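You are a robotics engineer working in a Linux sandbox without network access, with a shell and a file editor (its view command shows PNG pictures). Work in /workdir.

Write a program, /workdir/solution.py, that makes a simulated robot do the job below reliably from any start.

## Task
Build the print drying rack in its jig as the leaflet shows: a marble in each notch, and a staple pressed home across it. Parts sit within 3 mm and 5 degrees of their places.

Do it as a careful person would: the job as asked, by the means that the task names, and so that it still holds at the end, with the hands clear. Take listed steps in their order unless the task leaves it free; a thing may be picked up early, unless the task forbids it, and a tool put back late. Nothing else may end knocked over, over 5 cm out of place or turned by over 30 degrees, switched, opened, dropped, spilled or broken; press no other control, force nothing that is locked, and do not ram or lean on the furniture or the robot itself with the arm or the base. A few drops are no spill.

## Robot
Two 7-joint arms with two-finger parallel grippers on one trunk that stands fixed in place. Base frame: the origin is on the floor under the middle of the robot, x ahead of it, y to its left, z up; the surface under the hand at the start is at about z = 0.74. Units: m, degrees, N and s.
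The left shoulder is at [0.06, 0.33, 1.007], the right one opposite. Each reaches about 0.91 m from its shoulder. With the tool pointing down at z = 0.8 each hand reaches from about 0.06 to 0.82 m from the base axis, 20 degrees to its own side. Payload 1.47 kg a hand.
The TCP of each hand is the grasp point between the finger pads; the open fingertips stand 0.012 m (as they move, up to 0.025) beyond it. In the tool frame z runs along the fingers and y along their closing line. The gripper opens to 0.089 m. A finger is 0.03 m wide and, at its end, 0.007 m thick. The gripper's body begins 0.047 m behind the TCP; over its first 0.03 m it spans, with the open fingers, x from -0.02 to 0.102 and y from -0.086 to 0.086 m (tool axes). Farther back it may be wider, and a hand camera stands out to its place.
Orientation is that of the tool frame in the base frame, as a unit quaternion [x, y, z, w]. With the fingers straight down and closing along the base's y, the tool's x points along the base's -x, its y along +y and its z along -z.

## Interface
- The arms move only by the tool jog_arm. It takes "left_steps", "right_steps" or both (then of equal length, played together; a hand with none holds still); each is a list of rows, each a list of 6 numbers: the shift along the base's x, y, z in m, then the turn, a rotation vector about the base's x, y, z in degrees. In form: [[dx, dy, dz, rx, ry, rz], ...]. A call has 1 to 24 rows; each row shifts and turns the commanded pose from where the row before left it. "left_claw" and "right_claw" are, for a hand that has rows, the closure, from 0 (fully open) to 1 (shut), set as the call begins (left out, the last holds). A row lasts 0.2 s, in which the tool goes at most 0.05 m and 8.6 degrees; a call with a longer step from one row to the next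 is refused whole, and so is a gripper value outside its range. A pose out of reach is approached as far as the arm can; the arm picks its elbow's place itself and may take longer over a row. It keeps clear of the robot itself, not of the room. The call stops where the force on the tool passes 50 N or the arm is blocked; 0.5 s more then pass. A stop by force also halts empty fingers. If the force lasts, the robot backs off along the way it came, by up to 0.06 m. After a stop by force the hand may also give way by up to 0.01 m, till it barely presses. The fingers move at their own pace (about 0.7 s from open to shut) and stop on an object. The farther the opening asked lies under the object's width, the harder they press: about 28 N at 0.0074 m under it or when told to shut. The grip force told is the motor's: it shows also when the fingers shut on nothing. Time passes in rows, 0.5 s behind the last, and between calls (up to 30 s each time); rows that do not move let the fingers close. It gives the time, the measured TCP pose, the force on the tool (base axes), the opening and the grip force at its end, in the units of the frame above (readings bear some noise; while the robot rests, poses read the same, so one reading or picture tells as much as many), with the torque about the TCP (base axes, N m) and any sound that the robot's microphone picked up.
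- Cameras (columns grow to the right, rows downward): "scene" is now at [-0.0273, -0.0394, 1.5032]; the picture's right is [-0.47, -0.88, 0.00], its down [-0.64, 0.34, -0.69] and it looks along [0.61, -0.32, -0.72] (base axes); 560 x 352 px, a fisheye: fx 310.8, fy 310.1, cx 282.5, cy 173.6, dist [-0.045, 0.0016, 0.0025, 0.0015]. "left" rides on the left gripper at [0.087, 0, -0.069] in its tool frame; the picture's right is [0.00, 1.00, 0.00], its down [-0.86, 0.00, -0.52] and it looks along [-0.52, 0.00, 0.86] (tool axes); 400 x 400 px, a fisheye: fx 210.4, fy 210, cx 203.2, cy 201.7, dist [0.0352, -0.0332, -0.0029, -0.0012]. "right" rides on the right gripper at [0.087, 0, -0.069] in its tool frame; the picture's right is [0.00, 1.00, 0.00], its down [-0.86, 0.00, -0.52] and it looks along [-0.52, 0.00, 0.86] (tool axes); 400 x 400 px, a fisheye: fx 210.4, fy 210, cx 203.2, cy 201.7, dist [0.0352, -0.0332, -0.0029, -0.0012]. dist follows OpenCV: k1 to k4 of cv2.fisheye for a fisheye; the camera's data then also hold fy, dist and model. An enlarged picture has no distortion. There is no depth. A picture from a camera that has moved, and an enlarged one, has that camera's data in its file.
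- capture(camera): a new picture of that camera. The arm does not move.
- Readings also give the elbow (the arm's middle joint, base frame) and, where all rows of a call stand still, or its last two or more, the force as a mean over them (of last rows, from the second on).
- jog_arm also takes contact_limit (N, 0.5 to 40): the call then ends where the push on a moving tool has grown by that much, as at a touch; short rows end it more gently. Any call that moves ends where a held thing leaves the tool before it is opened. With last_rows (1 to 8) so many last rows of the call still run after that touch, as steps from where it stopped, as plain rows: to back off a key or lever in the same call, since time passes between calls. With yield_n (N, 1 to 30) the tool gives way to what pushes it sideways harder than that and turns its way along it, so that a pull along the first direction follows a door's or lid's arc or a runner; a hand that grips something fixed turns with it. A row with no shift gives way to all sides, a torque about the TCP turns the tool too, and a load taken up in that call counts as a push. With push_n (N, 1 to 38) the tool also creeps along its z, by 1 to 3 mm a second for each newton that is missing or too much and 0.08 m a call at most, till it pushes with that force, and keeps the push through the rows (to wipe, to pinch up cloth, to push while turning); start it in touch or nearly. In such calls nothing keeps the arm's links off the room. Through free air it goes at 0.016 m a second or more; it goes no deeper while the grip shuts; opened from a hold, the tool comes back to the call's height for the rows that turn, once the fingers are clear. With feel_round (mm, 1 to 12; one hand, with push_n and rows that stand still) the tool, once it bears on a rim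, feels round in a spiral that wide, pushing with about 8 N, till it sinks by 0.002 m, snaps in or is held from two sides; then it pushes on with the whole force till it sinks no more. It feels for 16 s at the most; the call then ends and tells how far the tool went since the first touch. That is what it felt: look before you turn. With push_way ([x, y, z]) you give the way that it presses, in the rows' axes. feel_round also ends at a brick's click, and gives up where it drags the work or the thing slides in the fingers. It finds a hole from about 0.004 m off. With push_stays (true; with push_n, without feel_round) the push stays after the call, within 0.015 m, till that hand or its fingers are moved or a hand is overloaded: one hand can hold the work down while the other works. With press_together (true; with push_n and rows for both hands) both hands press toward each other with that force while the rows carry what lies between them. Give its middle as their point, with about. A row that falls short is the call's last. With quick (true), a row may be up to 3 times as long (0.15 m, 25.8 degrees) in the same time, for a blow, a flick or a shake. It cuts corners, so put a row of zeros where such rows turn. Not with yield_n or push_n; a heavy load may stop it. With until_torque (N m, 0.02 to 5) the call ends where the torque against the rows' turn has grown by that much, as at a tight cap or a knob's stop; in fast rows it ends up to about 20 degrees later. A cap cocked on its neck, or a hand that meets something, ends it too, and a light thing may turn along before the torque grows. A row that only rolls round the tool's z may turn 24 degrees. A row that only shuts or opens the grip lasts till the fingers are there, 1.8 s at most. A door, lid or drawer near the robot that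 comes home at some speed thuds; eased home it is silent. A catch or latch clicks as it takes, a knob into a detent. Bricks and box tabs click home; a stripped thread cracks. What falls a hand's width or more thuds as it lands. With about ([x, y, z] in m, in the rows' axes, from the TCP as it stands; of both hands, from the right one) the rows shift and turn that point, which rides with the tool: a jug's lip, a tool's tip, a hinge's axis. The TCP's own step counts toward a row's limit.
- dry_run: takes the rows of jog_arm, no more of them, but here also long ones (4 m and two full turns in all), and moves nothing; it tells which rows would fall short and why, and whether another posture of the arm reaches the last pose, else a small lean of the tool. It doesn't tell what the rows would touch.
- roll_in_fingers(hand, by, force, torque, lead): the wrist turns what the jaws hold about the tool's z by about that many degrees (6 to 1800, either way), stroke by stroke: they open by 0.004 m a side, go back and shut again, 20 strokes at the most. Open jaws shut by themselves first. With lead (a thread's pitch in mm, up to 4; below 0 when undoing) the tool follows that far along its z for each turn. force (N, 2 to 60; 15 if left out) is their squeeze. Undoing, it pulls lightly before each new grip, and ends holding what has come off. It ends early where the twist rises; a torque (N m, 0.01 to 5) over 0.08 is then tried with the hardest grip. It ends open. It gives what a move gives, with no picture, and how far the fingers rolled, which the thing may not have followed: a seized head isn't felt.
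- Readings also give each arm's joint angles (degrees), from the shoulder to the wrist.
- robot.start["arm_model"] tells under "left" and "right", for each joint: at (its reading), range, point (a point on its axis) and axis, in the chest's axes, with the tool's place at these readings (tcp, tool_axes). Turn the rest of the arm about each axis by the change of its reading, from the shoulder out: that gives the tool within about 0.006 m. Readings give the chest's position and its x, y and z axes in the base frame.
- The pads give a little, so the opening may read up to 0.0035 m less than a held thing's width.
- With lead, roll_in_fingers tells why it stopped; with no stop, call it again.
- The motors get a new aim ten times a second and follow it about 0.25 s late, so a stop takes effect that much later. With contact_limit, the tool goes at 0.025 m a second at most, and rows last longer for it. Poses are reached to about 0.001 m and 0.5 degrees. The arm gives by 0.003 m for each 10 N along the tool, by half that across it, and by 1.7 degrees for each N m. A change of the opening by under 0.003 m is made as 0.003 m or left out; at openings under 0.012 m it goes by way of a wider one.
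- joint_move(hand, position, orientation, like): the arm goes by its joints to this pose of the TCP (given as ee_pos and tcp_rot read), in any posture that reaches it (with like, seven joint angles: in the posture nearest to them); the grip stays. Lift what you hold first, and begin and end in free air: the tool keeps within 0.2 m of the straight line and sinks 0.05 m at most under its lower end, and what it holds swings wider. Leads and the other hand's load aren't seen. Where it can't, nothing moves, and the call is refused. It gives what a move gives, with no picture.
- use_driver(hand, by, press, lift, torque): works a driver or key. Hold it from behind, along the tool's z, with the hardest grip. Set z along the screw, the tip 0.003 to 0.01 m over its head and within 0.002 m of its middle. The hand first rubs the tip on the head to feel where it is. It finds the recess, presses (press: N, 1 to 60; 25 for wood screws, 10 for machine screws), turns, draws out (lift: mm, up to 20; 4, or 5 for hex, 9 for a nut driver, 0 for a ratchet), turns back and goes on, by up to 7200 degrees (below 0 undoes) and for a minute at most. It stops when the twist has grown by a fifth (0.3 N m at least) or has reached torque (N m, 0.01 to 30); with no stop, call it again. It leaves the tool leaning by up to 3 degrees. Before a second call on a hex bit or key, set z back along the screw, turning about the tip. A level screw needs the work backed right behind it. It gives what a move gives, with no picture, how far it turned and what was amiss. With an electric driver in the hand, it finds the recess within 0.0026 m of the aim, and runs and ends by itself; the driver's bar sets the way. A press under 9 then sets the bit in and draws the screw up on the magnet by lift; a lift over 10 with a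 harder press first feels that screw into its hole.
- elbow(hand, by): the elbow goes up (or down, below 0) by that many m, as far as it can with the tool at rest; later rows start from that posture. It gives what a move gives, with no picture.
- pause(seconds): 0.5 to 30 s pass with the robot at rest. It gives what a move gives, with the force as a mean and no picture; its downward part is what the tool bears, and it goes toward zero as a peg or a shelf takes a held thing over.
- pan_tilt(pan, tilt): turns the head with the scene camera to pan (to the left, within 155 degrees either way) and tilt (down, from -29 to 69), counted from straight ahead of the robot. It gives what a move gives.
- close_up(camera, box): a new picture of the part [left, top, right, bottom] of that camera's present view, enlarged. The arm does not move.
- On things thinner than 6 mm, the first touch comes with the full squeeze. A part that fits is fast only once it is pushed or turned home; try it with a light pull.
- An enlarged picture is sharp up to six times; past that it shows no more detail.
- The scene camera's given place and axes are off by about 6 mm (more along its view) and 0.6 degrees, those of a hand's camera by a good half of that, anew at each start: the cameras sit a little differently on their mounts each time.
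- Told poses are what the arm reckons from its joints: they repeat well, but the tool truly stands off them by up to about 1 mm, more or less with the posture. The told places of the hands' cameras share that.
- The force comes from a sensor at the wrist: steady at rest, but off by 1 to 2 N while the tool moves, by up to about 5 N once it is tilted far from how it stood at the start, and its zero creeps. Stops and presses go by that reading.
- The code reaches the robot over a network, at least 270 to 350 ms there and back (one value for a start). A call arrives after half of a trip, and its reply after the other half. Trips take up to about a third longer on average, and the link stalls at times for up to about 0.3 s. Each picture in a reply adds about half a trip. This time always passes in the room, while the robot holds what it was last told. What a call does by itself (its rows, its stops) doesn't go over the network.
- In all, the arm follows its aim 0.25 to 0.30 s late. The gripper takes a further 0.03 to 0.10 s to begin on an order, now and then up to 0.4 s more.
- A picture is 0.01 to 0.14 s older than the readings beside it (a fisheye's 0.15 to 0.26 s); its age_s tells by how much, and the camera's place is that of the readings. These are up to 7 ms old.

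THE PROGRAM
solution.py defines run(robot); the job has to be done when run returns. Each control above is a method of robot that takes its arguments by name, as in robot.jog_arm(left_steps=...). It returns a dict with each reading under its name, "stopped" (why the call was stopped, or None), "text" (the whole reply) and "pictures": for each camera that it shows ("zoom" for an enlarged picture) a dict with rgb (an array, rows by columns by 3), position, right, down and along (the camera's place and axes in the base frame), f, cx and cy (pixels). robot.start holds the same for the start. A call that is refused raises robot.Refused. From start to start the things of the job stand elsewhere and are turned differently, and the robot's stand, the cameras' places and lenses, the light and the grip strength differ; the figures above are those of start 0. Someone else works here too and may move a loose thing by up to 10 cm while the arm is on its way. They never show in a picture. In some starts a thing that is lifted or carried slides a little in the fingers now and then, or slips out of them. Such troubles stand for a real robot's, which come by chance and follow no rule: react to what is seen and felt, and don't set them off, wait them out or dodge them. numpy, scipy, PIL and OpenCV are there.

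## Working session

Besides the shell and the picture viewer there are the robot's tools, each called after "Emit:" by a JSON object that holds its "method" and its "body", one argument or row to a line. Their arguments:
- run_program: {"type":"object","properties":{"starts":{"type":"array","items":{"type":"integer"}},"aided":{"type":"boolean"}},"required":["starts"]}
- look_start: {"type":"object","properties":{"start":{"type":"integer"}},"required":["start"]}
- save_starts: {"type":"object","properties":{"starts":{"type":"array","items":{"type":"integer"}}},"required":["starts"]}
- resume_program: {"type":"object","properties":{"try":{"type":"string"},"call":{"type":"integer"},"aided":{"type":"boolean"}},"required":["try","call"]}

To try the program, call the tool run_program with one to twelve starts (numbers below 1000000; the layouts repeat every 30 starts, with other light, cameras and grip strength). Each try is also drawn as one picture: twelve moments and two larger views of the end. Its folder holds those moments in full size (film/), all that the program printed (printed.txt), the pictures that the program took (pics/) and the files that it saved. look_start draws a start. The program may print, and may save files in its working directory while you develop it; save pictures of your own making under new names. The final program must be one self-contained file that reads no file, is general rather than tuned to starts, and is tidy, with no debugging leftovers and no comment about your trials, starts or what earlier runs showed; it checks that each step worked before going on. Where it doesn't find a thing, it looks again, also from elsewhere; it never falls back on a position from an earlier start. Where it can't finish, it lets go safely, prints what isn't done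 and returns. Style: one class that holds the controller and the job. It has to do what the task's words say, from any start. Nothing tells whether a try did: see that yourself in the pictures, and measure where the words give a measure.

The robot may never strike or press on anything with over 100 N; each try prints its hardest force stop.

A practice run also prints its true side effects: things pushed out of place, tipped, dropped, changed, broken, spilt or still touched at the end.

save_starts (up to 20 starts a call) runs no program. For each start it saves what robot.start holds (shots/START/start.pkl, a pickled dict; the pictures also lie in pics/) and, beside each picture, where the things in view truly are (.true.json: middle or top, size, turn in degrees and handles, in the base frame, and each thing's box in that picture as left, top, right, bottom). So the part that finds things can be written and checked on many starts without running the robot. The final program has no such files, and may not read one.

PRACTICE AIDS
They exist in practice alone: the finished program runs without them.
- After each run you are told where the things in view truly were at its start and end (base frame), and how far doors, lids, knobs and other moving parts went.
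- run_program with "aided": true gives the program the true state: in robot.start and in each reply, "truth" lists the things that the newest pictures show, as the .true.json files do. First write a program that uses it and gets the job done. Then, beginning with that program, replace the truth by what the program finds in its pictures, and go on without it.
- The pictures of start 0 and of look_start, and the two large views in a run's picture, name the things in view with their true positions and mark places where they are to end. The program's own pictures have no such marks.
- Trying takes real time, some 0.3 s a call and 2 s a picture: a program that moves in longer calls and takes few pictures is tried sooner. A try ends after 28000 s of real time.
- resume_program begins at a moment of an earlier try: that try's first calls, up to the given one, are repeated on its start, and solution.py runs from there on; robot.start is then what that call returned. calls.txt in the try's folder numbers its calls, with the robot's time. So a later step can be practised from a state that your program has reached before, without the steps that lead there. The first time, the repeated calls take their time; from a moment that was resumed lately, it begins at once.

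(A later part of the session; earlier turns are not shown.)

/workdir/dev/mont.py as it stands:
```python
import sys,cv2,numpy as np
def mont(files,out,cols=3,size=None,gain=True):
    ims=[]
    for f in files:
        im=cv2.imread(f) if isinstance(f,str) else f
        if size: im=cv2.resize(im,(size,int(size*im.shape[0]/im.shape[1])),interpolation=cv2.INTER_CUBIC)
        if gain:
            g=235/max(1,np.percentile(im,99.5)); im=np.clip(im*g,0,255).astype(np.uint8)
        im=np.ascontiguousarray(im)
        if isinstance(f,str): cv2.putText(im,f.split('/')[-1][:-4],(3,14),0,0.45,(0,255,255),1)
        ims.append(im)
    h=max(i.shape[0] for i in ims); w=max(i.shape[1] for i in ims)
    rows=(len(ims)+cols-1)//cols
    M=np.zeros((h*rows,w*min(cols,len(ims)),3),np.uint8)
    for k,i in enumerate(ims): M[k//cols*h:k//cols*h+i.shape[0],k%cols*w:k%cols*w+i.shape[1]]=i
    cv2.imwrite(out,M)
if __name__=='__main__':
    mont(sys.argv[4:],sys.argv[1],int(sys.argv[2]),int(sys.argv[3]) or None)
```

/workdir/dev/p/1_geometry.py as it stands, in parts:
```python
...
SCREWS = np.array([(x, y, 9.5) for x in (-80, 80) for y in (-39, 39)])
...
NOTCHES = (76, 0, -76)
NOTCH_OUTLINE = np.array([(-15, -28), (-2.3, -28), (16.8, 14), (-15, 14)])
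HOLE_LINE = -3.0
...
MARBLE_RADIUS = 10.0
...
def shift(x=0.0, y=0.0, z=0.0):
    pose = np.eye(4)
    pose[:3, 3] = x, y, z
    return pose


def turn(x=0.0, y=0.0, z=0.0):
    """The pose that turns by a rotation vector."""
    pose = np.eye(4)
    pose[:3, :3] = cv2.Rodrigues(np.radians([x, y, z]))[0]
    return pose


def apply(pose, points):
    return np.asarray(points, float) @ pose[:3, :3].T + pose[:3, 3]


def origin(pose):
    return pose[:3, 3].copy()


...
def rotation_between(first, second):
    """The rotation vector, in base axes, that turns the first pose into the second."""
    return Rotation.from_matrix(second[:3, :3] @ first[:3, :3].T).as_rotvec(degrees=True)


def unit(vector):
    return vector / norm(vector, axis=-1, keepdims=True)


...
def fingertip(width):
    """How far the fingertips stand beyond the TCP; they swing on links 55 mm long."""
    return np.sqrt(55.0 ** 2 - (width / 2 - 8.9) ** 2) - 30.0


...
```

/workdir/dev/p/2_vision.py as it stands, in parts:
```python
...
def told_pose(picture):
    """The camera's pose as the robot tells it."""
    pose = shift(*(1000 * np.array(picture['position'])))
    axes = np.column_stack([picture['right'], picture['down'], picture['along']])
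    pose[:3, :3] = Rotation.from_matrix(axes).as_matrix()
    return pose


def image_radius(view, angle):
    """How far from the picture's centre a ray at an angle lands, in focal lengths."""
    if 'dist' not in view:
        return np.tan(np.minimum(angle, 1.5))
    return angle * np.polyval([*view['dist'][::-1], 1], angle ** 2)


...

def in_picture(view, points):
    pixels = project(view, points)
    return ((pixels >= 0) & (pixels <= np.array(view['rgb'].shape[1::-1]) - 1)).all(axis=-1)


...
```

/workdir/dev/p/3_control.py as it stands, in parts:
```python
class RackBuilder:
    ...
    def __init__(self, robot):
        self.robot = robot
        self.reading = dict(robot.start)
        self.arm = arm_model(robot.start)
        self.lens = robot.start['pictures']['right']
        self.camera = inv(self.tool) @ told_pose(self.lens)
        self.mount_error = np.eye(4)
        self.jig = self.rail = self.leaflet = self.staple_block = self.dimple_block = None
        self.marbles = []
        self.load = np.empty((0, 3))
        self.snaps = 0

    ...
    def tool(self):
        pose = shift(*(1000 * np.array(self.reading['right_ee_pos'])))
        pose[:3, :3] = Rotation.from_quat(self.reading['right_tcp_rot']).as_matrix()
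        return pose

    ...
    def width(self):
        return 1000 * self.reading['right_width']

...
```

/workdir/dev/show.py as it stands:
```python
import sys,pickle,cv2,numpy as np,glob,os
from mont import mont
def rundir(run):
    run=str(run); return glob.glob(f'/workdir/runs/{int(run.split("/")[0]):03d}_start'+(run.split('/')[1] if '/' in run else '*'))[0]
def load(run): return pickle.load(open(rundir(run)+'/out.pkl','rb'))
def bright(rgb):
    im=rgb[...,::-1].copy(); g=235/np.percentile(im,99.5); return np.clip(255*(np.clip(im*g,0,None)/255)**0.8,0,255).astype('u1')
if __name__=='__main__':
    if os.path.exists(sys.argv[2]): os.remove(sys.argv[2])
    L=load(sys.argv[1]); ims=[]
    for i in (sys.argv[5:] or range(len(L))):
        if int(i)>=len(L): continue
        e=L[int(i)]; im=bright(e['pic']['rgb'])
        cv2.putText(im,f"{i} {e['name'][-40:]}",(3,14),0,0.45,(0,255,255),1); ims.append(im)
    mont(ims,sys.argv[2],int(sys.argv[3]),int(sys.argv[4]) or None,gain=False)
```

```bash
cd /workdir && cat runs/016_start31/log.txt | grep -v -e travel -e rise -e pic | sed -e 's/  */ /g' | cut -c1-90
```

```text
SURVEY [array([73., -2., 23.]), array([-3., -1., 23.]), array([-79., -1., 23.])] [(array([
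#4 t389.6 slide [ 585.2 -329. 806.7] F [-0.1 -0.2 -0.1] w 0.0 22.5 
#5 t392.6 slide [ 585.3 -328.4 801.2] F [ 0. -0.2 0.4] w 0.0 22.1 STOP stopped in row 11 (
TOUCH [ 0.2 0.1 -0.3]
#6 t393.9 [ 585.6 -328.4 801.1] F [ 0.4 -0.3 2.2] w 0.0 22.2 
PRESSED [ 1. -1. 0.]
#7 t397.9 [ 573.8 -325.7 800.6] F [-0.1 0.7 2.7] w 0.0 22.3 
ROLLED [-6. 1. 0.] [-5. 1. 0.]
#8 t400.8 [ 573.4 -325.7 805.5] F [-0.2 -0.4 0.1] w 0.0 22.2 
LIFT [-5. 2. 0.]
END [-5. 2. 0.]
#12 t407.3 slide [ 574.5 -325.2 804.7] F [-0.1 -0.4 -0.4] w 0.0 22.2 
#13 t409.7 slide [ 574.1 -325.4 801.4] F [-0.1 -0.2 0.2] w 0.0 22.3 STOP stopped in row 8 
TOUCH [-0. 0.1 -0.1]
#14 t411.0 [ 574.3 -325.3 801.1] F [-0.2 -0.1 2.2] w 0.0 22.6 
PRESSED [0. 0. 0.]
#15 t415.0 [ 586.2 -328.6 800.8] F [0.3 0.3 2.4] w 0.0 22.1 
ROLLED [ 6. -1. 0.] [ 6. -2. 0.]
#16 t417.9 [ 586. -328.6 805.2] F [-0.2 -0.1 -0.4] w 0.0 22.1 
LIFT [ 5. -2. 0.]
END [ 5. -2. 0.]
#20 t425.7 slide [ 584.9 -326.4 805.1] F [-0.4 0. -0.1] w 0.0 22.1 
#21 t428.0 slide [ 585. -326.3 801.2] F [-0.8 -0.1 0.3] w 0.0 22.4 STOP stopped in row 7 (
TOUCH [ 0.7 0.2 -0.1]
#22 t429.3 [ 585.2 -326.4 801.1] F [-0.6 -0.2 1.8] w 0.0 22.7 
PRESSED [0. 0. 0.]
#23 t433.0 [ 592.7 -332.2 800.8] F [0. 0.9 2.4] w 0.0 22.3 
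ROLLED [ 4. -3. 0.] [ 4. -3. 0.]
#24 t435.9 [ 592. -332. 805.1] F [-0.6 0.1 -0.2] w 0.0 21.6 
LIFT [ 4. -3. 0.]
END [ 4. -3. 0.]
#28 t442.2 slide [ 591.5 -333.5 804.6] F [-0.6 0.3 -0.4] w 0.0 22.1 
#29 t444.4 slide [ 592. -332.7 801.2] F [-0.9 0.1 0.1] w 0.0 21.7 STOP stopped in row 7 (r
TOUCH [-0.3 -0.2 -0.1]
#30 t445.7 [ 592.3 -333. 801.3] F [-0.6 0. 2.9] w 0.0 21.6 
PRESSED [0. 0. 0.]
#31 t449.4 [ 584.1 -327.8 801. ] F [-0.7 0.4 3.5] w 0.0 21.5 
ROLLED [-4. 3. 0.] [-4. 3. 0.]
#32 t452.2 [ 584.1 -327.2 804.8] F [-0.2 0.4 -0.5] w 0.0 22.1 
LIFT [-4. 3. 0.]
END [-4. 3. 0.]
#36 t459.9 slide [ 583.4 -328.5 804.8] F [-0.4 -0.1 -0.5] w 0.0 21.6 
#37 t462.1 slide [ 584. -327.3 801.5] F [-0.2 0. 0.2] w 0.0 21.7 STOP stopped in row 7 (ri
TOUCH [ 0.4 0.7 -0. ]
#38 t463.4 [ 584.3 -327.3 801.3] F [-0.2 -0.1 2.1] w 0.0 21.7 
PRESSED [1. 0. 0.]
#39 t466.2 [ 578.2 -327.7 801.1] F [-0.6 0. 2.4] w 0.0 21.9 
ROLLED [-3. -0. 0.] [-2. 0. 0.]
#40 t469.2 [ 577. -327.5 805.4] F [-0.3 0.3 -0.6] w 0.0 22.5 
LIFT [-3. 0. 0.]
END [-3. 0. 0.]
#44 t475.7 slide [ 574.3 -328.3 805.2] F [-0.4 -0.1 -0.4] w 0.0 22.0 
#45 t478.5 slide [ 575.3 -328.1 800.8] F [-0.5 -0.1 0.2] w 0.0 22.0 STOP stopped in row 10
TOUCH [ 0.2 -0.1 -0.7]
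#46 t479.8 [ 575.4 -328.2 800.7] F [-0.8 -0.2 2.1] w 0.0 21.8 
PRESSED [0. 0. 0.]
#47 t484.6 [ 591.3 -328.2 800.9] F [0.2 0.1 2.5] w 0.0 22.0 
ROLLED [8. 0. 0.] [8. 0. 0.]
#48 t487.5 [ 590.9 -328. 804.5] F [-0.3 0.2 -0.6] w 0.0 22.1 
LIFT [8. 0. 0.]
END [8. 0. 0.]
#52 t494.0 slide [ 587.8 -326.6 805.6] F [-0.6 -0.1 -0.6] w 0.0 21.9 
#53 t496.4 slide [ 587.7 -326.3 801.5] F [-0.8 0.1 0. ] w 0.0 21.8 STOP stopped in row 8 (
TOUCH [ 0.6 0.2 -0. ]
#54 t497.6 [ 588. -326.3 801.3] F [-0.6 0. 1.6] w 0.0 22.3 
PRESSED [0. 0. 0.]
#55 t500.5 [ 587.4 -332.6 801.5] F [-0.3 0.5 2.8] w 0.0 22.3 
ROLLED [ 0. -3. 0.] [ 0. -3. 0.]
#56 t503.4 [ 587.2 -332.9 805.5] F [-0.2 -0.2 -0.4] w 0.0 22.3 
LIFT [ 0. -3. 0.]
END [ 0. -3. 0.]
#60 t510.1 slide [ 590.7 -333.7 805.9] F [-0.4 0.3 -0.3] w 0.0 22.2 
#61 t512.7 slide [ 590.7 -333.3 800.9] F [-0.1 0.2 -0.2] w 0.0 22.3 STOP stopped in row 9 
TOUCH [-0.4 -0.3 -0.6]
#62 t514.0 [ 591. -333.3 800.8] F [0.1 0.1 1.9] w 0.0 22.4 
PRESSED [0. 0. 0.]
#63 t519.0 [ 574.2 -326. 800.3] F [-0.7 -0.3 0.5] w 0.0 22.0 
ROLLED [-8. 4. 0.] [-8. 4. 0.]
#64 t521.9 [ 574.3 -326.3 804.4] F [-0.4 -0.3 -0.4] w 0.0 22.1 
LIFT [-8. 4. 0.]
END [-8. 4. 0.]
```

```bash
cd /workdir/dev && python -c "
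from show import *
L=load('9/32')
print(' | '.join(f\"{i} {e['name']} {e['pic']['rgb'].shape[0]}\" for i,e in enumerate(L)))
print({k:v for k,v in L[1]['pic'].items() if k!='rgb'})
print(L[1]['truth'])
" | cut -c1-3000; python show.py 9/32 c.png 5 360 0 1 2 3 4 6 7 8 9 10 11 12 13 14 15
```

```text
Traceback (most recent call last):
  File "<string>", line 5, in <module>
    print({k:v for k,v in L[1]['pic'].items() if k!='rgb'})
                          ~^^^
IndexError: list index out of range
Traceback (most recent call last):
  File "/workdir/dev/show.py", line 15, in <module>
    mont(ims,sys.argv[2],int(sys.argv[3]),int(sys.argv[4]) or None,gain=False)
    ~~~~^^^^^^^^^^^^^^^^^^^^^^^^^^^^^^^^^^^^^^^^^^^^^^^^^^^^^^^^^^^^^^^^^^^^^^
  File "/workdir/dev/mont.py", line 12, in mont
    h=max(i.shape[0] for i in ims); w=max(i.shape[1] for i in ims)
ValueError: max() iterable argument is empty
```

View /workdir/dev/c.png

```text
The path /workdir/dev/c.png does not exist. Please provide a valid path.
```

```bash
cd /workdir/dev && python -c "
from show import *
for r in ['8/0','8/7']+['9/%d'%i for i in (31,32,35,36,38,41,42,43,49,54)]: print(r,len(load(r)),end='; ')
L=load('9/35')
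print(' | '.join(f\"{i} {e['name'].split('>')[-2] if '>' in e['name'] else ''} {e['pic']['rgb'].shape[0]}\" for i,e in enumerate(L)))
print({k:v for k,v in L[1]['pic'].items() if k!='rgb'})
print(str(L[1]['truth'])[:600])
" | cut -c1-3000; python show.py 9/35 c.png 5 360 0 1 2 3 4 6 7 8 9 10 11 12 13 14 15
```

```text
8/0 93; 8/7 77; 9/31 75; 9/32 0; 9/35 75; 9/36 76; 9/38 70; 9/41 21; 9/42 68; 9/43 40; 9/49 92; 9/54 0; 0 survey 400 | 1  400 | 2  400 | 3  400 | 4  400 | 5 survey 400 | 6 pick_marble 400 | 7 pick_marble 400 | 8 pick_marble 400 | 9 drop_marble 400 | 10 drop_marble 400 | 11 drop_marble 400 | 12 survey 400 | 13 rail_step 400 | 14 rail_step 400 | 15 rail_step 400 | 16 rail_step 400 | 17 rail_step 400 | 18 rail_step 400 | 19 rail_step 400 | 20 rail_step 400 | 21 rail_step 400 | 22 rail_step 400 | 23 survey 400 | 24 pick_marble 400 | 25 pick_marble 400 | 26 pick_marble 400 | 27 drop_marble 400 | 28 drop_marble 400 | 29 drop_marble 400 | 30 marble_step 400 | 31 survey 400 | 32 pick_marble 400 | 33 pick_marble 400 | 34 pick_marble 400 | 35 drop_marble 400 | 36 drop_marble 400 | 37 drop_marble 400 | 38 marble_step 400 | 39 survey 400 | 40 pick_marble 400 | 41 pick_marble 400 | 42 pick_marble 400 | 43 drop_marble 400 | 44 drop_marble 400 | 45 drop_marble 400 | 46 marble_step 400 | 47 staple_step 400 | 48 staple_step 400 | 49 staple_step 400 | 50 staple_step 400 | 51 staple_step 400 | 52 staple_step 400 | 53 staple_step 400 | 54 staple_step 400 | 55 staple_step 400 | 56 staple_step 400 | 57 staple_step 400 | 58 staple_step 400 | 59 staple_step 400 | 60 staple_step 400 | 61 staple_step 400 | 62 staple_step 400 | 63 staple_step 400 | 64 staple_step 400 | 65 staple_step 400 | 66 staple_step 400 | 67 staple_step 400 | 68 staple_step 400 | 69 staple_step 400 | 70 staple_step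 400 | 71 staple_step 400 | 72 staple_step 400 | 73 staple_step 400 | 74 survey 400
{'position': array([ 0.5145, -0.1827,  0.9183]), 'right': array([-1.e+00,  4.e-03, -1.e-04]), 'down': array([0.0033, 0.8546, 0.5192]), 'along': array([ 0.0021,  0.5192, -0.8546]), 'f': 145.0, 'cx': 310.7, 'cy': 310.7, 'age_s': 0.182}
[{'name': 'notched rail', 'centre': [0.442, -0.213, 0.753], 'size': [0.24, 0.056, 0.026], 'yaw': 90.0, 'tilt': 0, 'foot_top_z': [0.74, 0.766]}, {'name': 'blue marble', 'centre': [0.61, -0.233, 0.75], 'size': [0.02, 0.02, 0.02], 'yaw': -157.0, 'tilt': 0, 'foot_top_z': [0.74, 0.76]}, {'name': 'blue marble', 'centre': [0.425, -0.446, 0.75], 'size': [0.02, 0.02, 0.02], 'yaw': -127.0, 'tilt': 0, 'foot_top_z': [0.74, 0.76]}, {'name': 'blue marble', 'centre': [0.542, -0.228, 0.759], 'size': [0.02, 0.02, 0.02], 'yaw': 57.0, 'tilt': 0, 'foot_top_z': [0.749, 0.769]}, {'name': 'wire staple', 'centre': [0
```

View /workdir/dev/c.png

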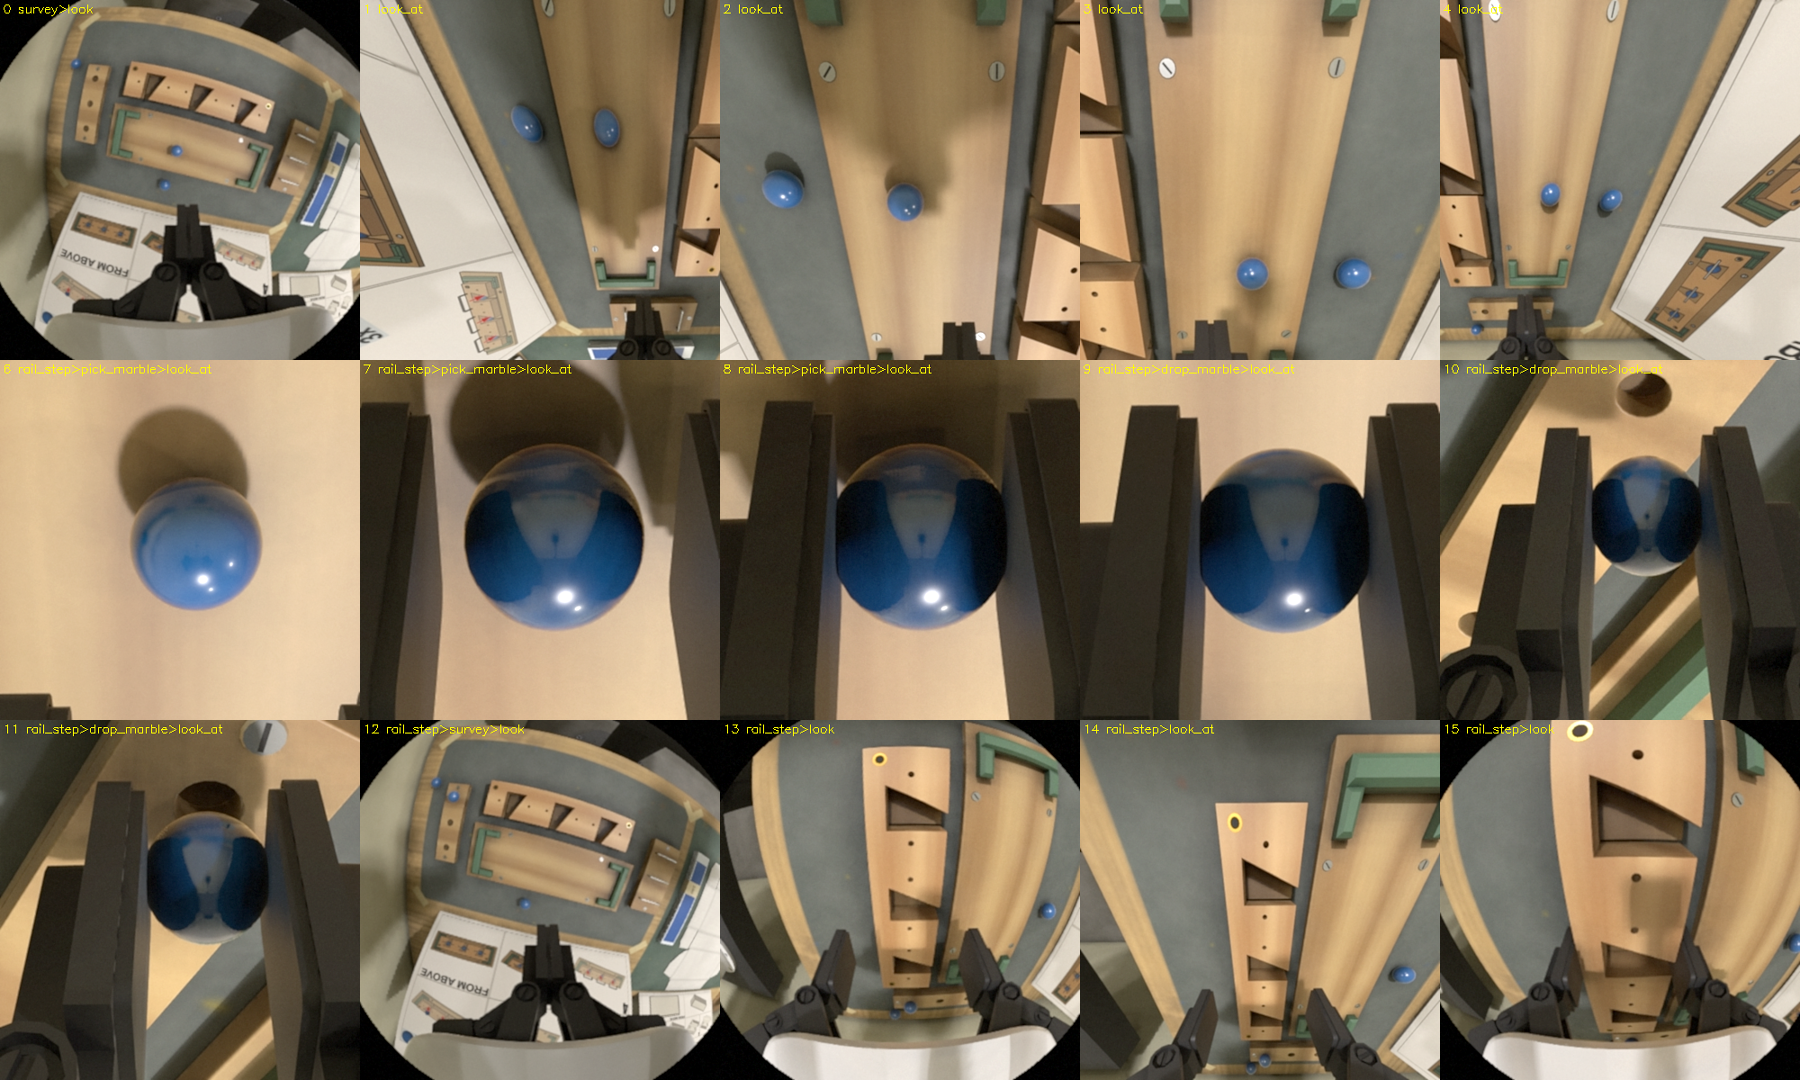

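```bash
cd /workdir/dev && python show.py 9/35 c.png 5 360 17 18 19 21 22 30 47 48 49 50 51 52 54 55 74
```

```text
(no output)
```

View /workdir/dev/c.png

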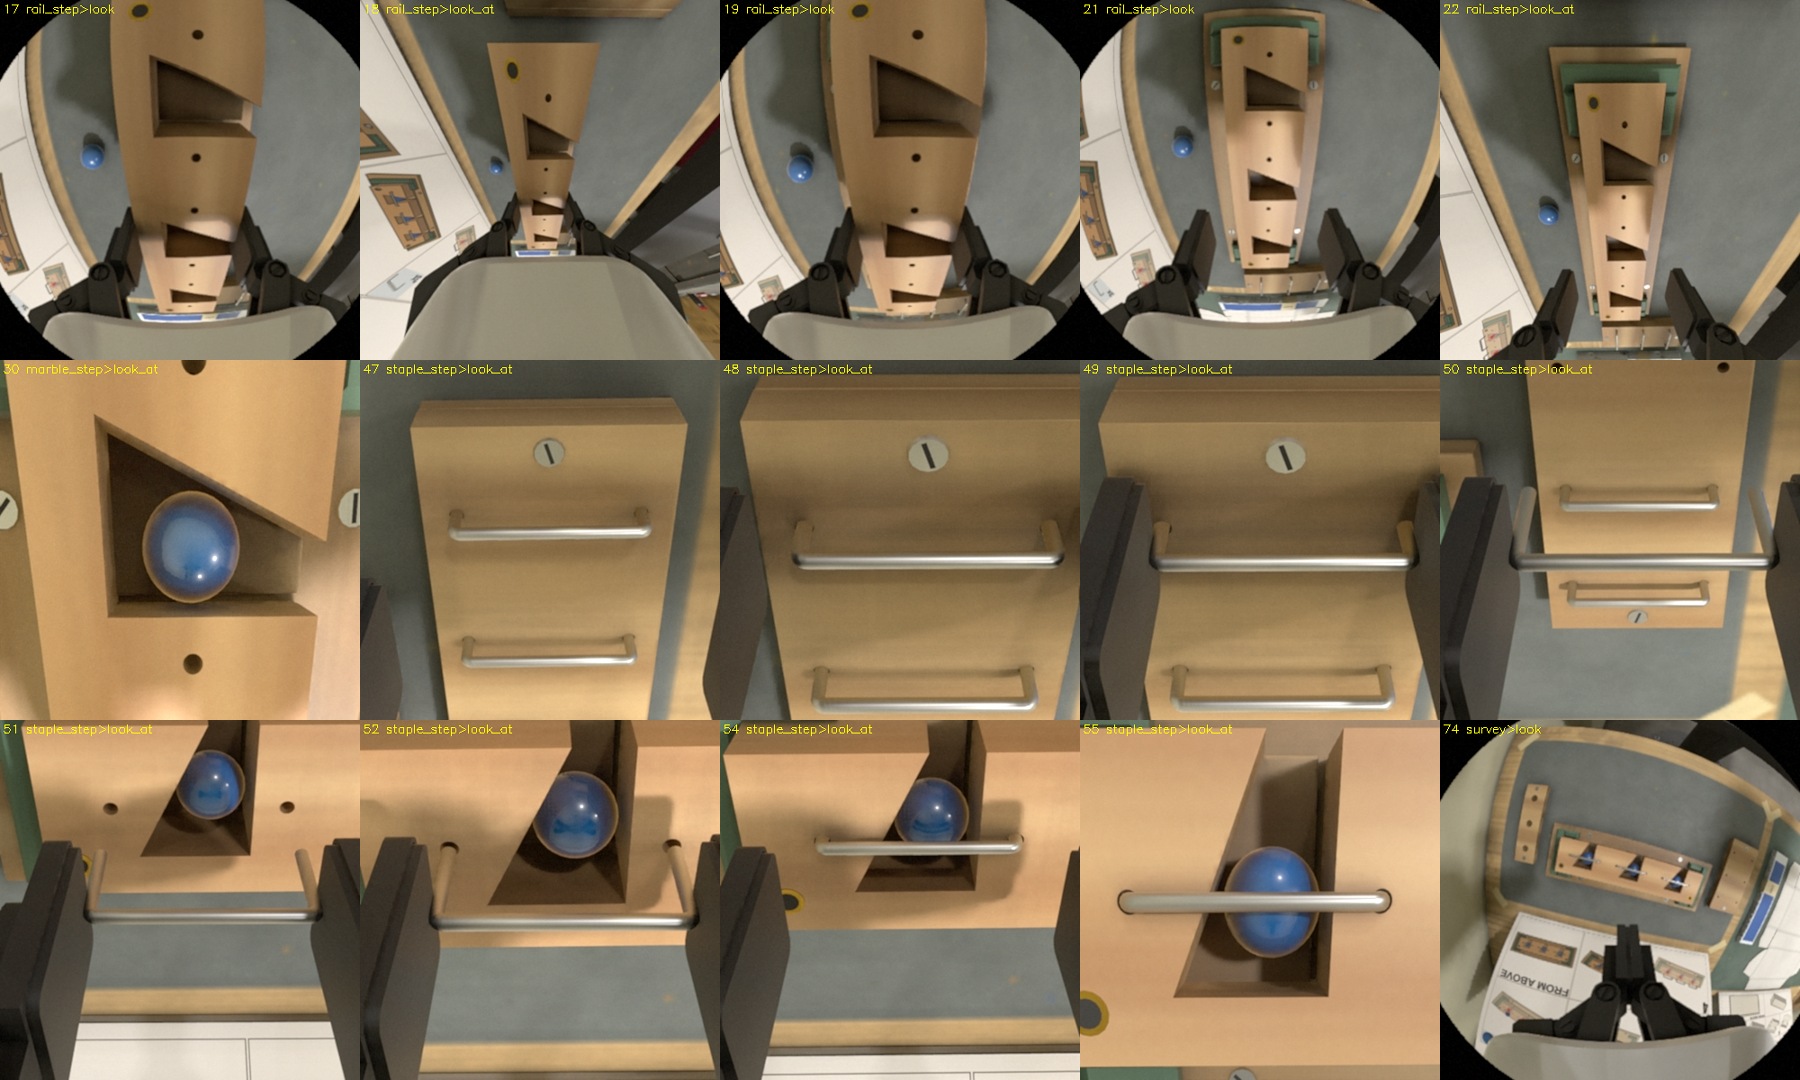

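```bash
cd /workdir/dev
cat > p/2b_outlines.py <<'EOF'
# ---------------------------------------------------------------- outlines

def edges(corners, radius=0.0, step=4.0):
    """A line through corners as an outline: rows of a point, a direction and a rounding radius."""
    rows = []
    for start, end in zip(np.array(corners[:-1], float), corners[1:]):
        count = int(np.ceil(norm(end - start) / step))
        rows += [np.r_[start + (end - start) * (i + 0.5) / count, unit(end - start), radius]
                 for i in range(count)]
    return np.array(rows)


def ring(centre, radius, count, rounding=0.0):
    angles = np.linspace(0, 2 * np.pi, count, endpoint=False)
    outward = np.column_stack([np.cos(angles), np.sin(angles), np.zeros(count)])
    return np.column_stack([centre + radius * outward, np.cross(outward, (0, 0, 1)),
                            np.full(count, rounding)])


def edge_field(view):
    """Each pixel's edge, as a vector at twice its angle whose length tells how sharp it is."""
    image = cv2.GaussianBlur(view['rgb'].astype(np.float32), (0, 0), 0.8)
    along = cv2.Sobel(image, -1, 0, 1) - 1j * cv2.Sobel(image, -1, 1, 0)
    energy = (np.abs(along) ** 2).sum(axis=2)
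    field = (along ** 2).sum(axis=2) / (cv2.GaussianBlur(energy, (0, 0), 3) + 3 * np.median(energy))
    return np.dstack([field.real, field.imag]).astype(np.float32)


def outline_pixels(view, outline, poses):
    """Where an outline lies in a picture at each of the poses, and which way it runs there."""
    local = (inv(view['pose']) @ poses)[:, :3].astype(np.float32)
    outline = outline.astype(np.float32)
    axes = local[:, :, :3].transpose(0, 2, 1)
    points, ways = outline[:, :3] @ axes + local[:, None, :, 3], outline[:, 3:6] @ axes
    if outline[:, 6].any():
        points += outline[:, 6:] * unit(np.cross(ways, points))
    pixels = through_lens(view, points)
    return pixels, through_lens(view, points + ways) - pixels


def agreement(view, field, outline, poses):
    """How well each row of an outline lies on an edge of the picture, at each of the poses."""
    pixels, ways = outline_pixels(view, outline, poses)
    seen = cv2.remap(field, pixels, None, cv2.INTER_LINEAR).view(np.complex64)[..., 0]
    ways = ways.view(np.complex64)[..., 0] + 1e-6
    return (seen * ways.conj() / ways).real


def fit_outline(views, outline, guess, slack, crowd=60):
    """The pose near a guess at which an outline agrees best with the pictures, and how well.

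    slack bounds the shifts along and the turns about the guess's axes. The search is a
    differential evolution on edges that are blurred at first and sharp at the end.
    """
    def poses(changes):
        moves = np.tile(np.eye(4), (len(changes), 1, 1))
        moves[:, :3, 3] = changes[:, :3]
        moves[:, :3, :3] = Rotation.from_euler('xyz', changes[:, 3:], degrees=True).as_matrix()
        return guess @ moves

    def merit(changes):
        placed = poses(changes)
        return np.mean([agreement(view, field, outline, placed).mean(axis=1)
                        for view, field in zip(views, fields)], axis=0)

    random, slack = np.random.default_rng(0), np.array(slack, float)
    sharp = [edge_field(view) for view in views]
    scales = [view['f'] / norm(origin(view['pose']) - origin(guess)) for view in views]
    lever = np.r_[1, 1, 1, np.radians([norm(np.cross(outline[:, :3], axis), axis=1).mean() + 1
                                       for axis in np.eye(3)])]
    widest = (slack * lever).max() / 6
    changes = slack * random.triangular(-1, 0, 1, (15 * crowd, 6))
    for blur in np.geomspace(min(widest, 3), 0.3 / max(scales), 4):
        fields = [cv2.GaussianBlur(field, (0, 0), blur * scale) for field, scale in zip(sharp, scales)]
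        jitter = np.repeat(changes[:crowd], 3, axis=0) + random.normal(0, 1, (3 * crowd, 6)) * blur / lever
        changes = np.clip(np.vstack([changes[crowd:], changes[:crowd:6], jitter]), -slack, slack)
        merits = merit(changes)
        for _ in range(18):
            best = np.argsort(-merits)[:crowd]
            changes, merits = changes[best], merits[best]
            leader, one, other = (changes[random.integers(n, size=crowd)] for n in (crowd // 4, crowd, crowd))
            tries = changes + random.uniform(0.3, 1, (crowd, 1)) * (leader - changes + one - other)
            tries = np.clip(tries, -slack, slack)
            tried = merit(tries)
            changes[tried > merits] = tries[tried > merits]
            merits = np.maximum(merits, tried)
    return poses(changes)[merits.argmax()], merits.max()


def rail_outline():
    near = [(-120, -28), *np.vstack([NOTCH_OUTLINE[[0, 3, 2, 1]] + (x, 0) for x in sorted(NOTCHES)])]
    corners = [(x, y, 0) for x, y in [*near, (120, -28), (120, 28), (-120, 28), (-120, -28)]]
    return np.vstack([edges(corners, step=8)] + [ring((x, 17, 0), 3.5, 12) for x in (-111, 111)]
                     + [HOLES_OUTLINE + (x, HOLE_LINE, 0, 0, 0, 0, 0) for x in NOTCHES])


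STAPLE_WIRE = [(-24, 0, -19.5), (-24, 0, 0), (24, 0, 0), (24, 0, -19.5)]
STAPLE_OUTLINE = np.vstack([edges(STAPLE_WIRE, side * 1.5, 2.0) for side in (-1, 1)])
MARBLE_OUTLINE = ring((0, 0, 0), 0, 72, MARBLE_RADIUS)
HOLES_OUTLINE = np.vstack([ring((x, 0, 0), 1.95, 16) for x in (-24, 24)])
SCREW_OUTLINE = ring((0, 0, 0), 4, 32)
RAIL_OUTLINE = rail_outline()


EOF
python - <<'EOF'
import re
p='p/2_vision.py'; s=open(p).read()
a=s.index('def image_radius'); b=s.index('def in_picture')
s=s[:a]+'''def through_lens(view, points):
    """The pixels of points that are given in the camera's frame."""
    x, y, z = np.moveaxis(points, -1, 0)
    scale = 1 / np.maximum(z, 1)
    if 'dist' in view:
        off_axis = np.hypot(x, y) + 1e-6
        angle = np.arctan2(off_axis, z)
        scale = angle * np.polyval(np.float32([*view['dist'][::-1], 1]), angle ** 2) / off_axis
    return np.stack([x * scale * view['f'] + view['cx'],
                     y * scale * view.get('fy', view['f']) + view['cy']], axis=-1)


def project(view, points):
    return through_lens(view, apply(inv(view['pose']), points))


'''+s[b:]
open(p,'w').write(s)
EOF
cat > lab.py <<'EOF'
import glob,time,pickle,sys,os
for f in sorted(glob.glob('/workdir/dev/p/*.py')): 
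    if not os.path.basename(f).startswith(('1','2')): continue
    exec(compile(open(f).read(),f,'exec'))
from show import load,bright,rundir
from mont import mont
np.set_printoptions(precision=2,suppress=True,linewidth=200)
RUNS=['8/0','8/7']+['9/%d'%i for i in (31,35,36,38,41,42,43,49)]
def tool_of(e):
    p=shift(*(1000*np.array(e['state']['right_ee_pos']))); p[:3,:3]=Rotation.from_quat(e['state']['right_tcp_rot']).as_matrix(); return p
def view_of(e,M=None): return dict(e['pic'],pose=told_pose(e['pic'])@(e['vars']['mount_error'] if M is None else M))
def things(e,w): return [(np.array(t['centre'])*1e3,t['yaw'],t['tilt']) for t in (e['truth'] or []) if w in t['name']]
def six(p): return np.r_[origin(p),rotation_between(np.eye(4),p)]
def draw(v,items,label='',k=2):
    im=cv2.resize(bright(v['rgb']),None,fx=k,fy=k,interpolation=cv2.INTER_CUBIC)
    for o,p in items:
        for q in outline_pixels(v,o,p[None])[0][0]:
            if np.abs(q).max()<2000: cv2.circle(im,tuple((((q+.5)*k-.5)*16).round().astype(int).tolist()),20,(0,0,255),-1,cv2.LINE_AA,4)
    cv2.putText(im,label,(3,14*k),0,.45*k,(0,255,255),k); return im
def out(ims,cols=4,size=450):
    mont(ims,'/workdir/dev/c.png',cols,size,gain=False)
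EOF
cat > t1.py <<'EOF'
from lab import *
ims=[];CAL={}
for r in RUNS:
    L=load(r); jig=L[1]['vars']['jig']; obs=[]; t0=time.time()
    for i in (1,2,3,4):
        v=view_of(L[i])
        for k,s in enumerate(SCREWS):
            g=jig@shift(*s)
            if not in_picture(v,origin(g)): continue
            p,m=fit_outline([v],SCREW_OUTLINE,g,(10,10,0,0,0,0),30)
            obs.append((v,k,project(v,origin(p)),m,i))
    def res(x):
        return np.r_[np.concatenate([(project(dict(v,pose=v['pose']@shift(*x[:3])@turn(*x[3:6])),apply(jig@shift(*x[6:9])@turn(z=x[9]),SCREWS[k]))-px)/v['f']*700 for v,k,px,m,i in obs if m>.6]),x[:3]/3,x[3:6]/.5,x[8]/.7]
    f=least_squares(res,np.zeros(10),loss='soft_l1'); f=least_squares(res,f.x,loss='cauchy')
    print(r,f.x,'t',round(time.time()-t0,1)); print('   ',np.array([o[3] for o in obs]).round(1),norm(f.fun[:-7].reshape(-1,2),axis=1).round(1))
    CAL[r]=shift(*f.x[:3])@turn(*f.x[3:6])
pickle.dump(CAL,open('CAL.pkl','wb'))
EOF
python t1.py
```

```text
8/0 [-3.61  0.47  1.95  0.41  0.65  0.34  0.58 -0.56  0.05 -0.28] t 0.8
    [3.  0.8 1.2 1.2 2.4 1.2 1.1 1.4 1.4 1.3 1.1 1.8 1.8 1.1 1.8 1.6] [ 0.2  1.5 10.9  0.5  1.5  1.   1.6  4.2  2.1  1.7  1.8  1.7  1.   0.1  4.9  4.5]
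8/7 [-0.01 -1.58 -3.97 -0.07 -0.14  0.17 -0.42 -0.14 -0.03 -0.44] t 0.9
    [2.9 0.8 1.3 1.3 2.  1.  0.9 1.3 1.2 1.4 1.3 1.7 1.8 1.1 1.6 1.6] [ 0.9  2.3  0.9  0.4  1.5  3.4  4.3  9.1 10.2  6.8  1.5  0.9  0.7  1.3  3.8  5.6]
9/31 [-2.47  4.45 -4.42 -0.07  0.25 -0.21 -0.99 -0.04 -0.11  0.01] t 0.8
    [2.8 0.8 0.9 0.9 2.  1.  0.8 1.1 1.2 1.4 1.5 1.7 1.6 1.  1.5 1.5] [ 0.9  1.6 14.8  1.2  0.3  0.7  2.8  3.8  9.2  4.9  1.4  0.3  0.5 11.9  1.2  2.6]
9/35 [-3.81 -0.04  5.96 -0.57  0.58  0.52  0.    0.42  0.04  0.02] t 0.7
    [2.7 0.8 1.3 1.2 2.2 1.4 1.1 1.4 1.8 1.3 1.2 1.8 2.  1.3 1.5 1.5] [0.9 3.4 0.3 0.4 2.3 2.5 3.3 2.  0.3 1.2 0.3 0.5 6.7 0.2 1.4 1.7]
9/36 [ 2.51  1.7  -1.19  0.08  0.26  0.39 -0.69  0.14 -0.09 -0.19] t 0.9
    [2.9 0.9 0.9 1.  2.3 0.8 1.  1.2 1.2 1.6 1.1 1.5 1.7 1.1 1.6 1.5] [ 0.4  6.3 34.2  0.1  1.1  1.4  4.3  4.5  5.5  2.5 26.7  1.3  1.2  6.1  2.4  1.9]
9/38 [-0.94 -1.42  1.99 -0.6  -0.52 -0.22 -0.87 -0.05  0.1   0.05] t 0.8
    [2.8 0.7 1.2 1.2 2.  1.  1.  1.3 1.4 1.3 1.1 1.7 1.8 1.1 1.8 1.8] [ 1.2 18.5  2.2  0.6  4.1  5.6  4.1  5.2  1.1  1.3  0.4  0.8  0.3  0.4  3.4  4.5]
9/41 [-2.59  1.33  2.05 -0.43  0.88  0.46  0.59 -0.47  0.04 -0.14] t 0.8
    [2.9 0.6 1.1 1.2 2.2 1.  1.  1.4 1.4 1.4 1.1 1.8 2.  1.  1.7 1.7] [ 2.4 14.8 15.   1.3  2.   0.7  0.9  6.9  0.9  2.5  2.9  1.6  0.5  0.1  5.8  5.1]
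9/42 [ 1.07 -0.7  -3.18 -0.48  0.16 -0.05 -0.6   0.38 -0.05  0.3 ] t 0.8
    [2.7 0.8 1.2 1.1 2.6 1.1 0.8 1.1 1.3 1.4 1.  1.7 2.1 1.2 1.5 1.4] [ 2.1  4.5  3.8 14.3  1.3  2.4  0.2  1.6  3.9  1.6 33.   0.2  0.3  0.3  1.2  2.7]
9/43 [ 2.13  0.15  0.8  -0.29 -0.26  0.55  0.24 -0.4   0.03 -0.23] t 0.8
    [2.8 0.7 1.4 1.1 2.5 1.1 1.  1.1 1.3 1.2 0.5 1.7 2.  1.2 1.  1.4] [ 0.9  1.4  0.2  0.3  0.8  0.5  1.6  2.5  2.2  1.2  0.8  0.7 10.4  5.5  4.1]
9/49 [ 2.6   1.81  5.93 -0.2   0.12 -0.37 -0.86  0.18  0.02 -0.  ] t 0.8
    [2.9 0.8 1.7 1.4 2.5 1.3 1.1 1.4 1.6 1.2 1.  1.8 2.  1.3 1.6 1.7] [ 0.2  2.5  0.1  0.1  0.9  2.   2.7  3.   6.2  4.8 30.7  1.   2.4  0.8  3.8  2.4]
```

```bash
cd /workdir/dev && cat > t2.py <<'EOF'
from lab import *
ims=[]
for r in ('9/35','9/38'):
    L=load(r); jig=L[1]['vars']['jig']
    for i in (2,3):
        v=view_of(L[i]); it=[]
        for k,s in enumerate(SCREWS):
            p,m=fit_outline([v],SCREW_OUTLINE,jig@shift(*s),(10,10,0,0,0,0),30); it.append((SCREW_OUTLINE,p))
            im=draw(v,it,k=6); c=(project(v,origin(p))*6).astype(int); ims.append(cv2.getRectSubPix(im,(240,240),tuple(map(float,c))))
out(ims,8,200)
EOF
python t2.py
```

```text
(no output)
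```

View /workdir/dev/c.png

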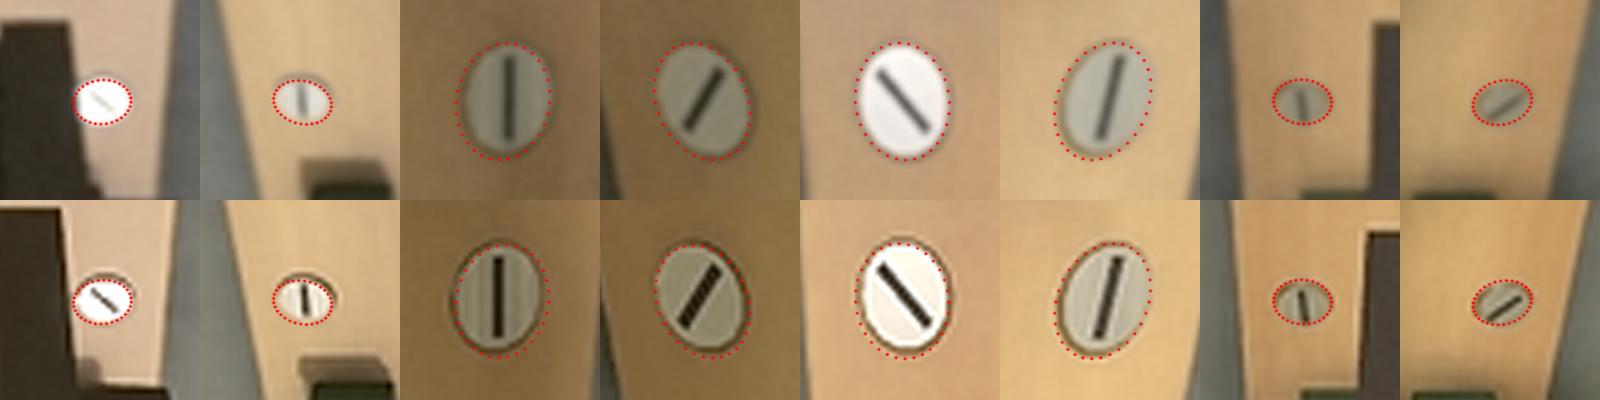

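```bash
cd /workdir/dev && cat > t2.py <<'EOF'
from lab import *
CAL=pickle.load(open('CAL.pkl','rb'))
def finger_outline(width):
    pad,tip=width/2,fingertip(width)
    lines=[[(15,7,-30),(15,7,0),(15,2,0)],[(14,2,-1),(14,0,-1),(-14,0,-1),(-14,0,-25)],[(9,9,-11),(9,15,-11),(9,15,-30)]]
    return np.vstack([edges((np.array(l)+(0,pad,tip))*(1,s,1),step=2) for l in lines for s in (-1,1)])
ims=[]
for r,ii in (('9/35',(7,10,51)),('9/38',(7,)),):
    L=load(r)
    for i in ii:
        e=L[i]; v=view_of(e,CAL[r]); w=e['state']['right_width']*1e3; print(r,i,w)
        ims.append(draw(v,[(finger_outline(w),tool_of(e))]))
L=load(15)
for i in (9,2):
    e=L[i]; v=view_of(e,CAL['9/31']); w=e['state']['right_width']*1e3; ims.append(draw(v,[(finger_outline(w),tool_of(e))]))
out(ims,3,600)
EOF
python t2.py
```

```text
9/35 7 26.700000000000003
9/35 10 20.0
9/35 51 51.2
9/38 7 67.9
```

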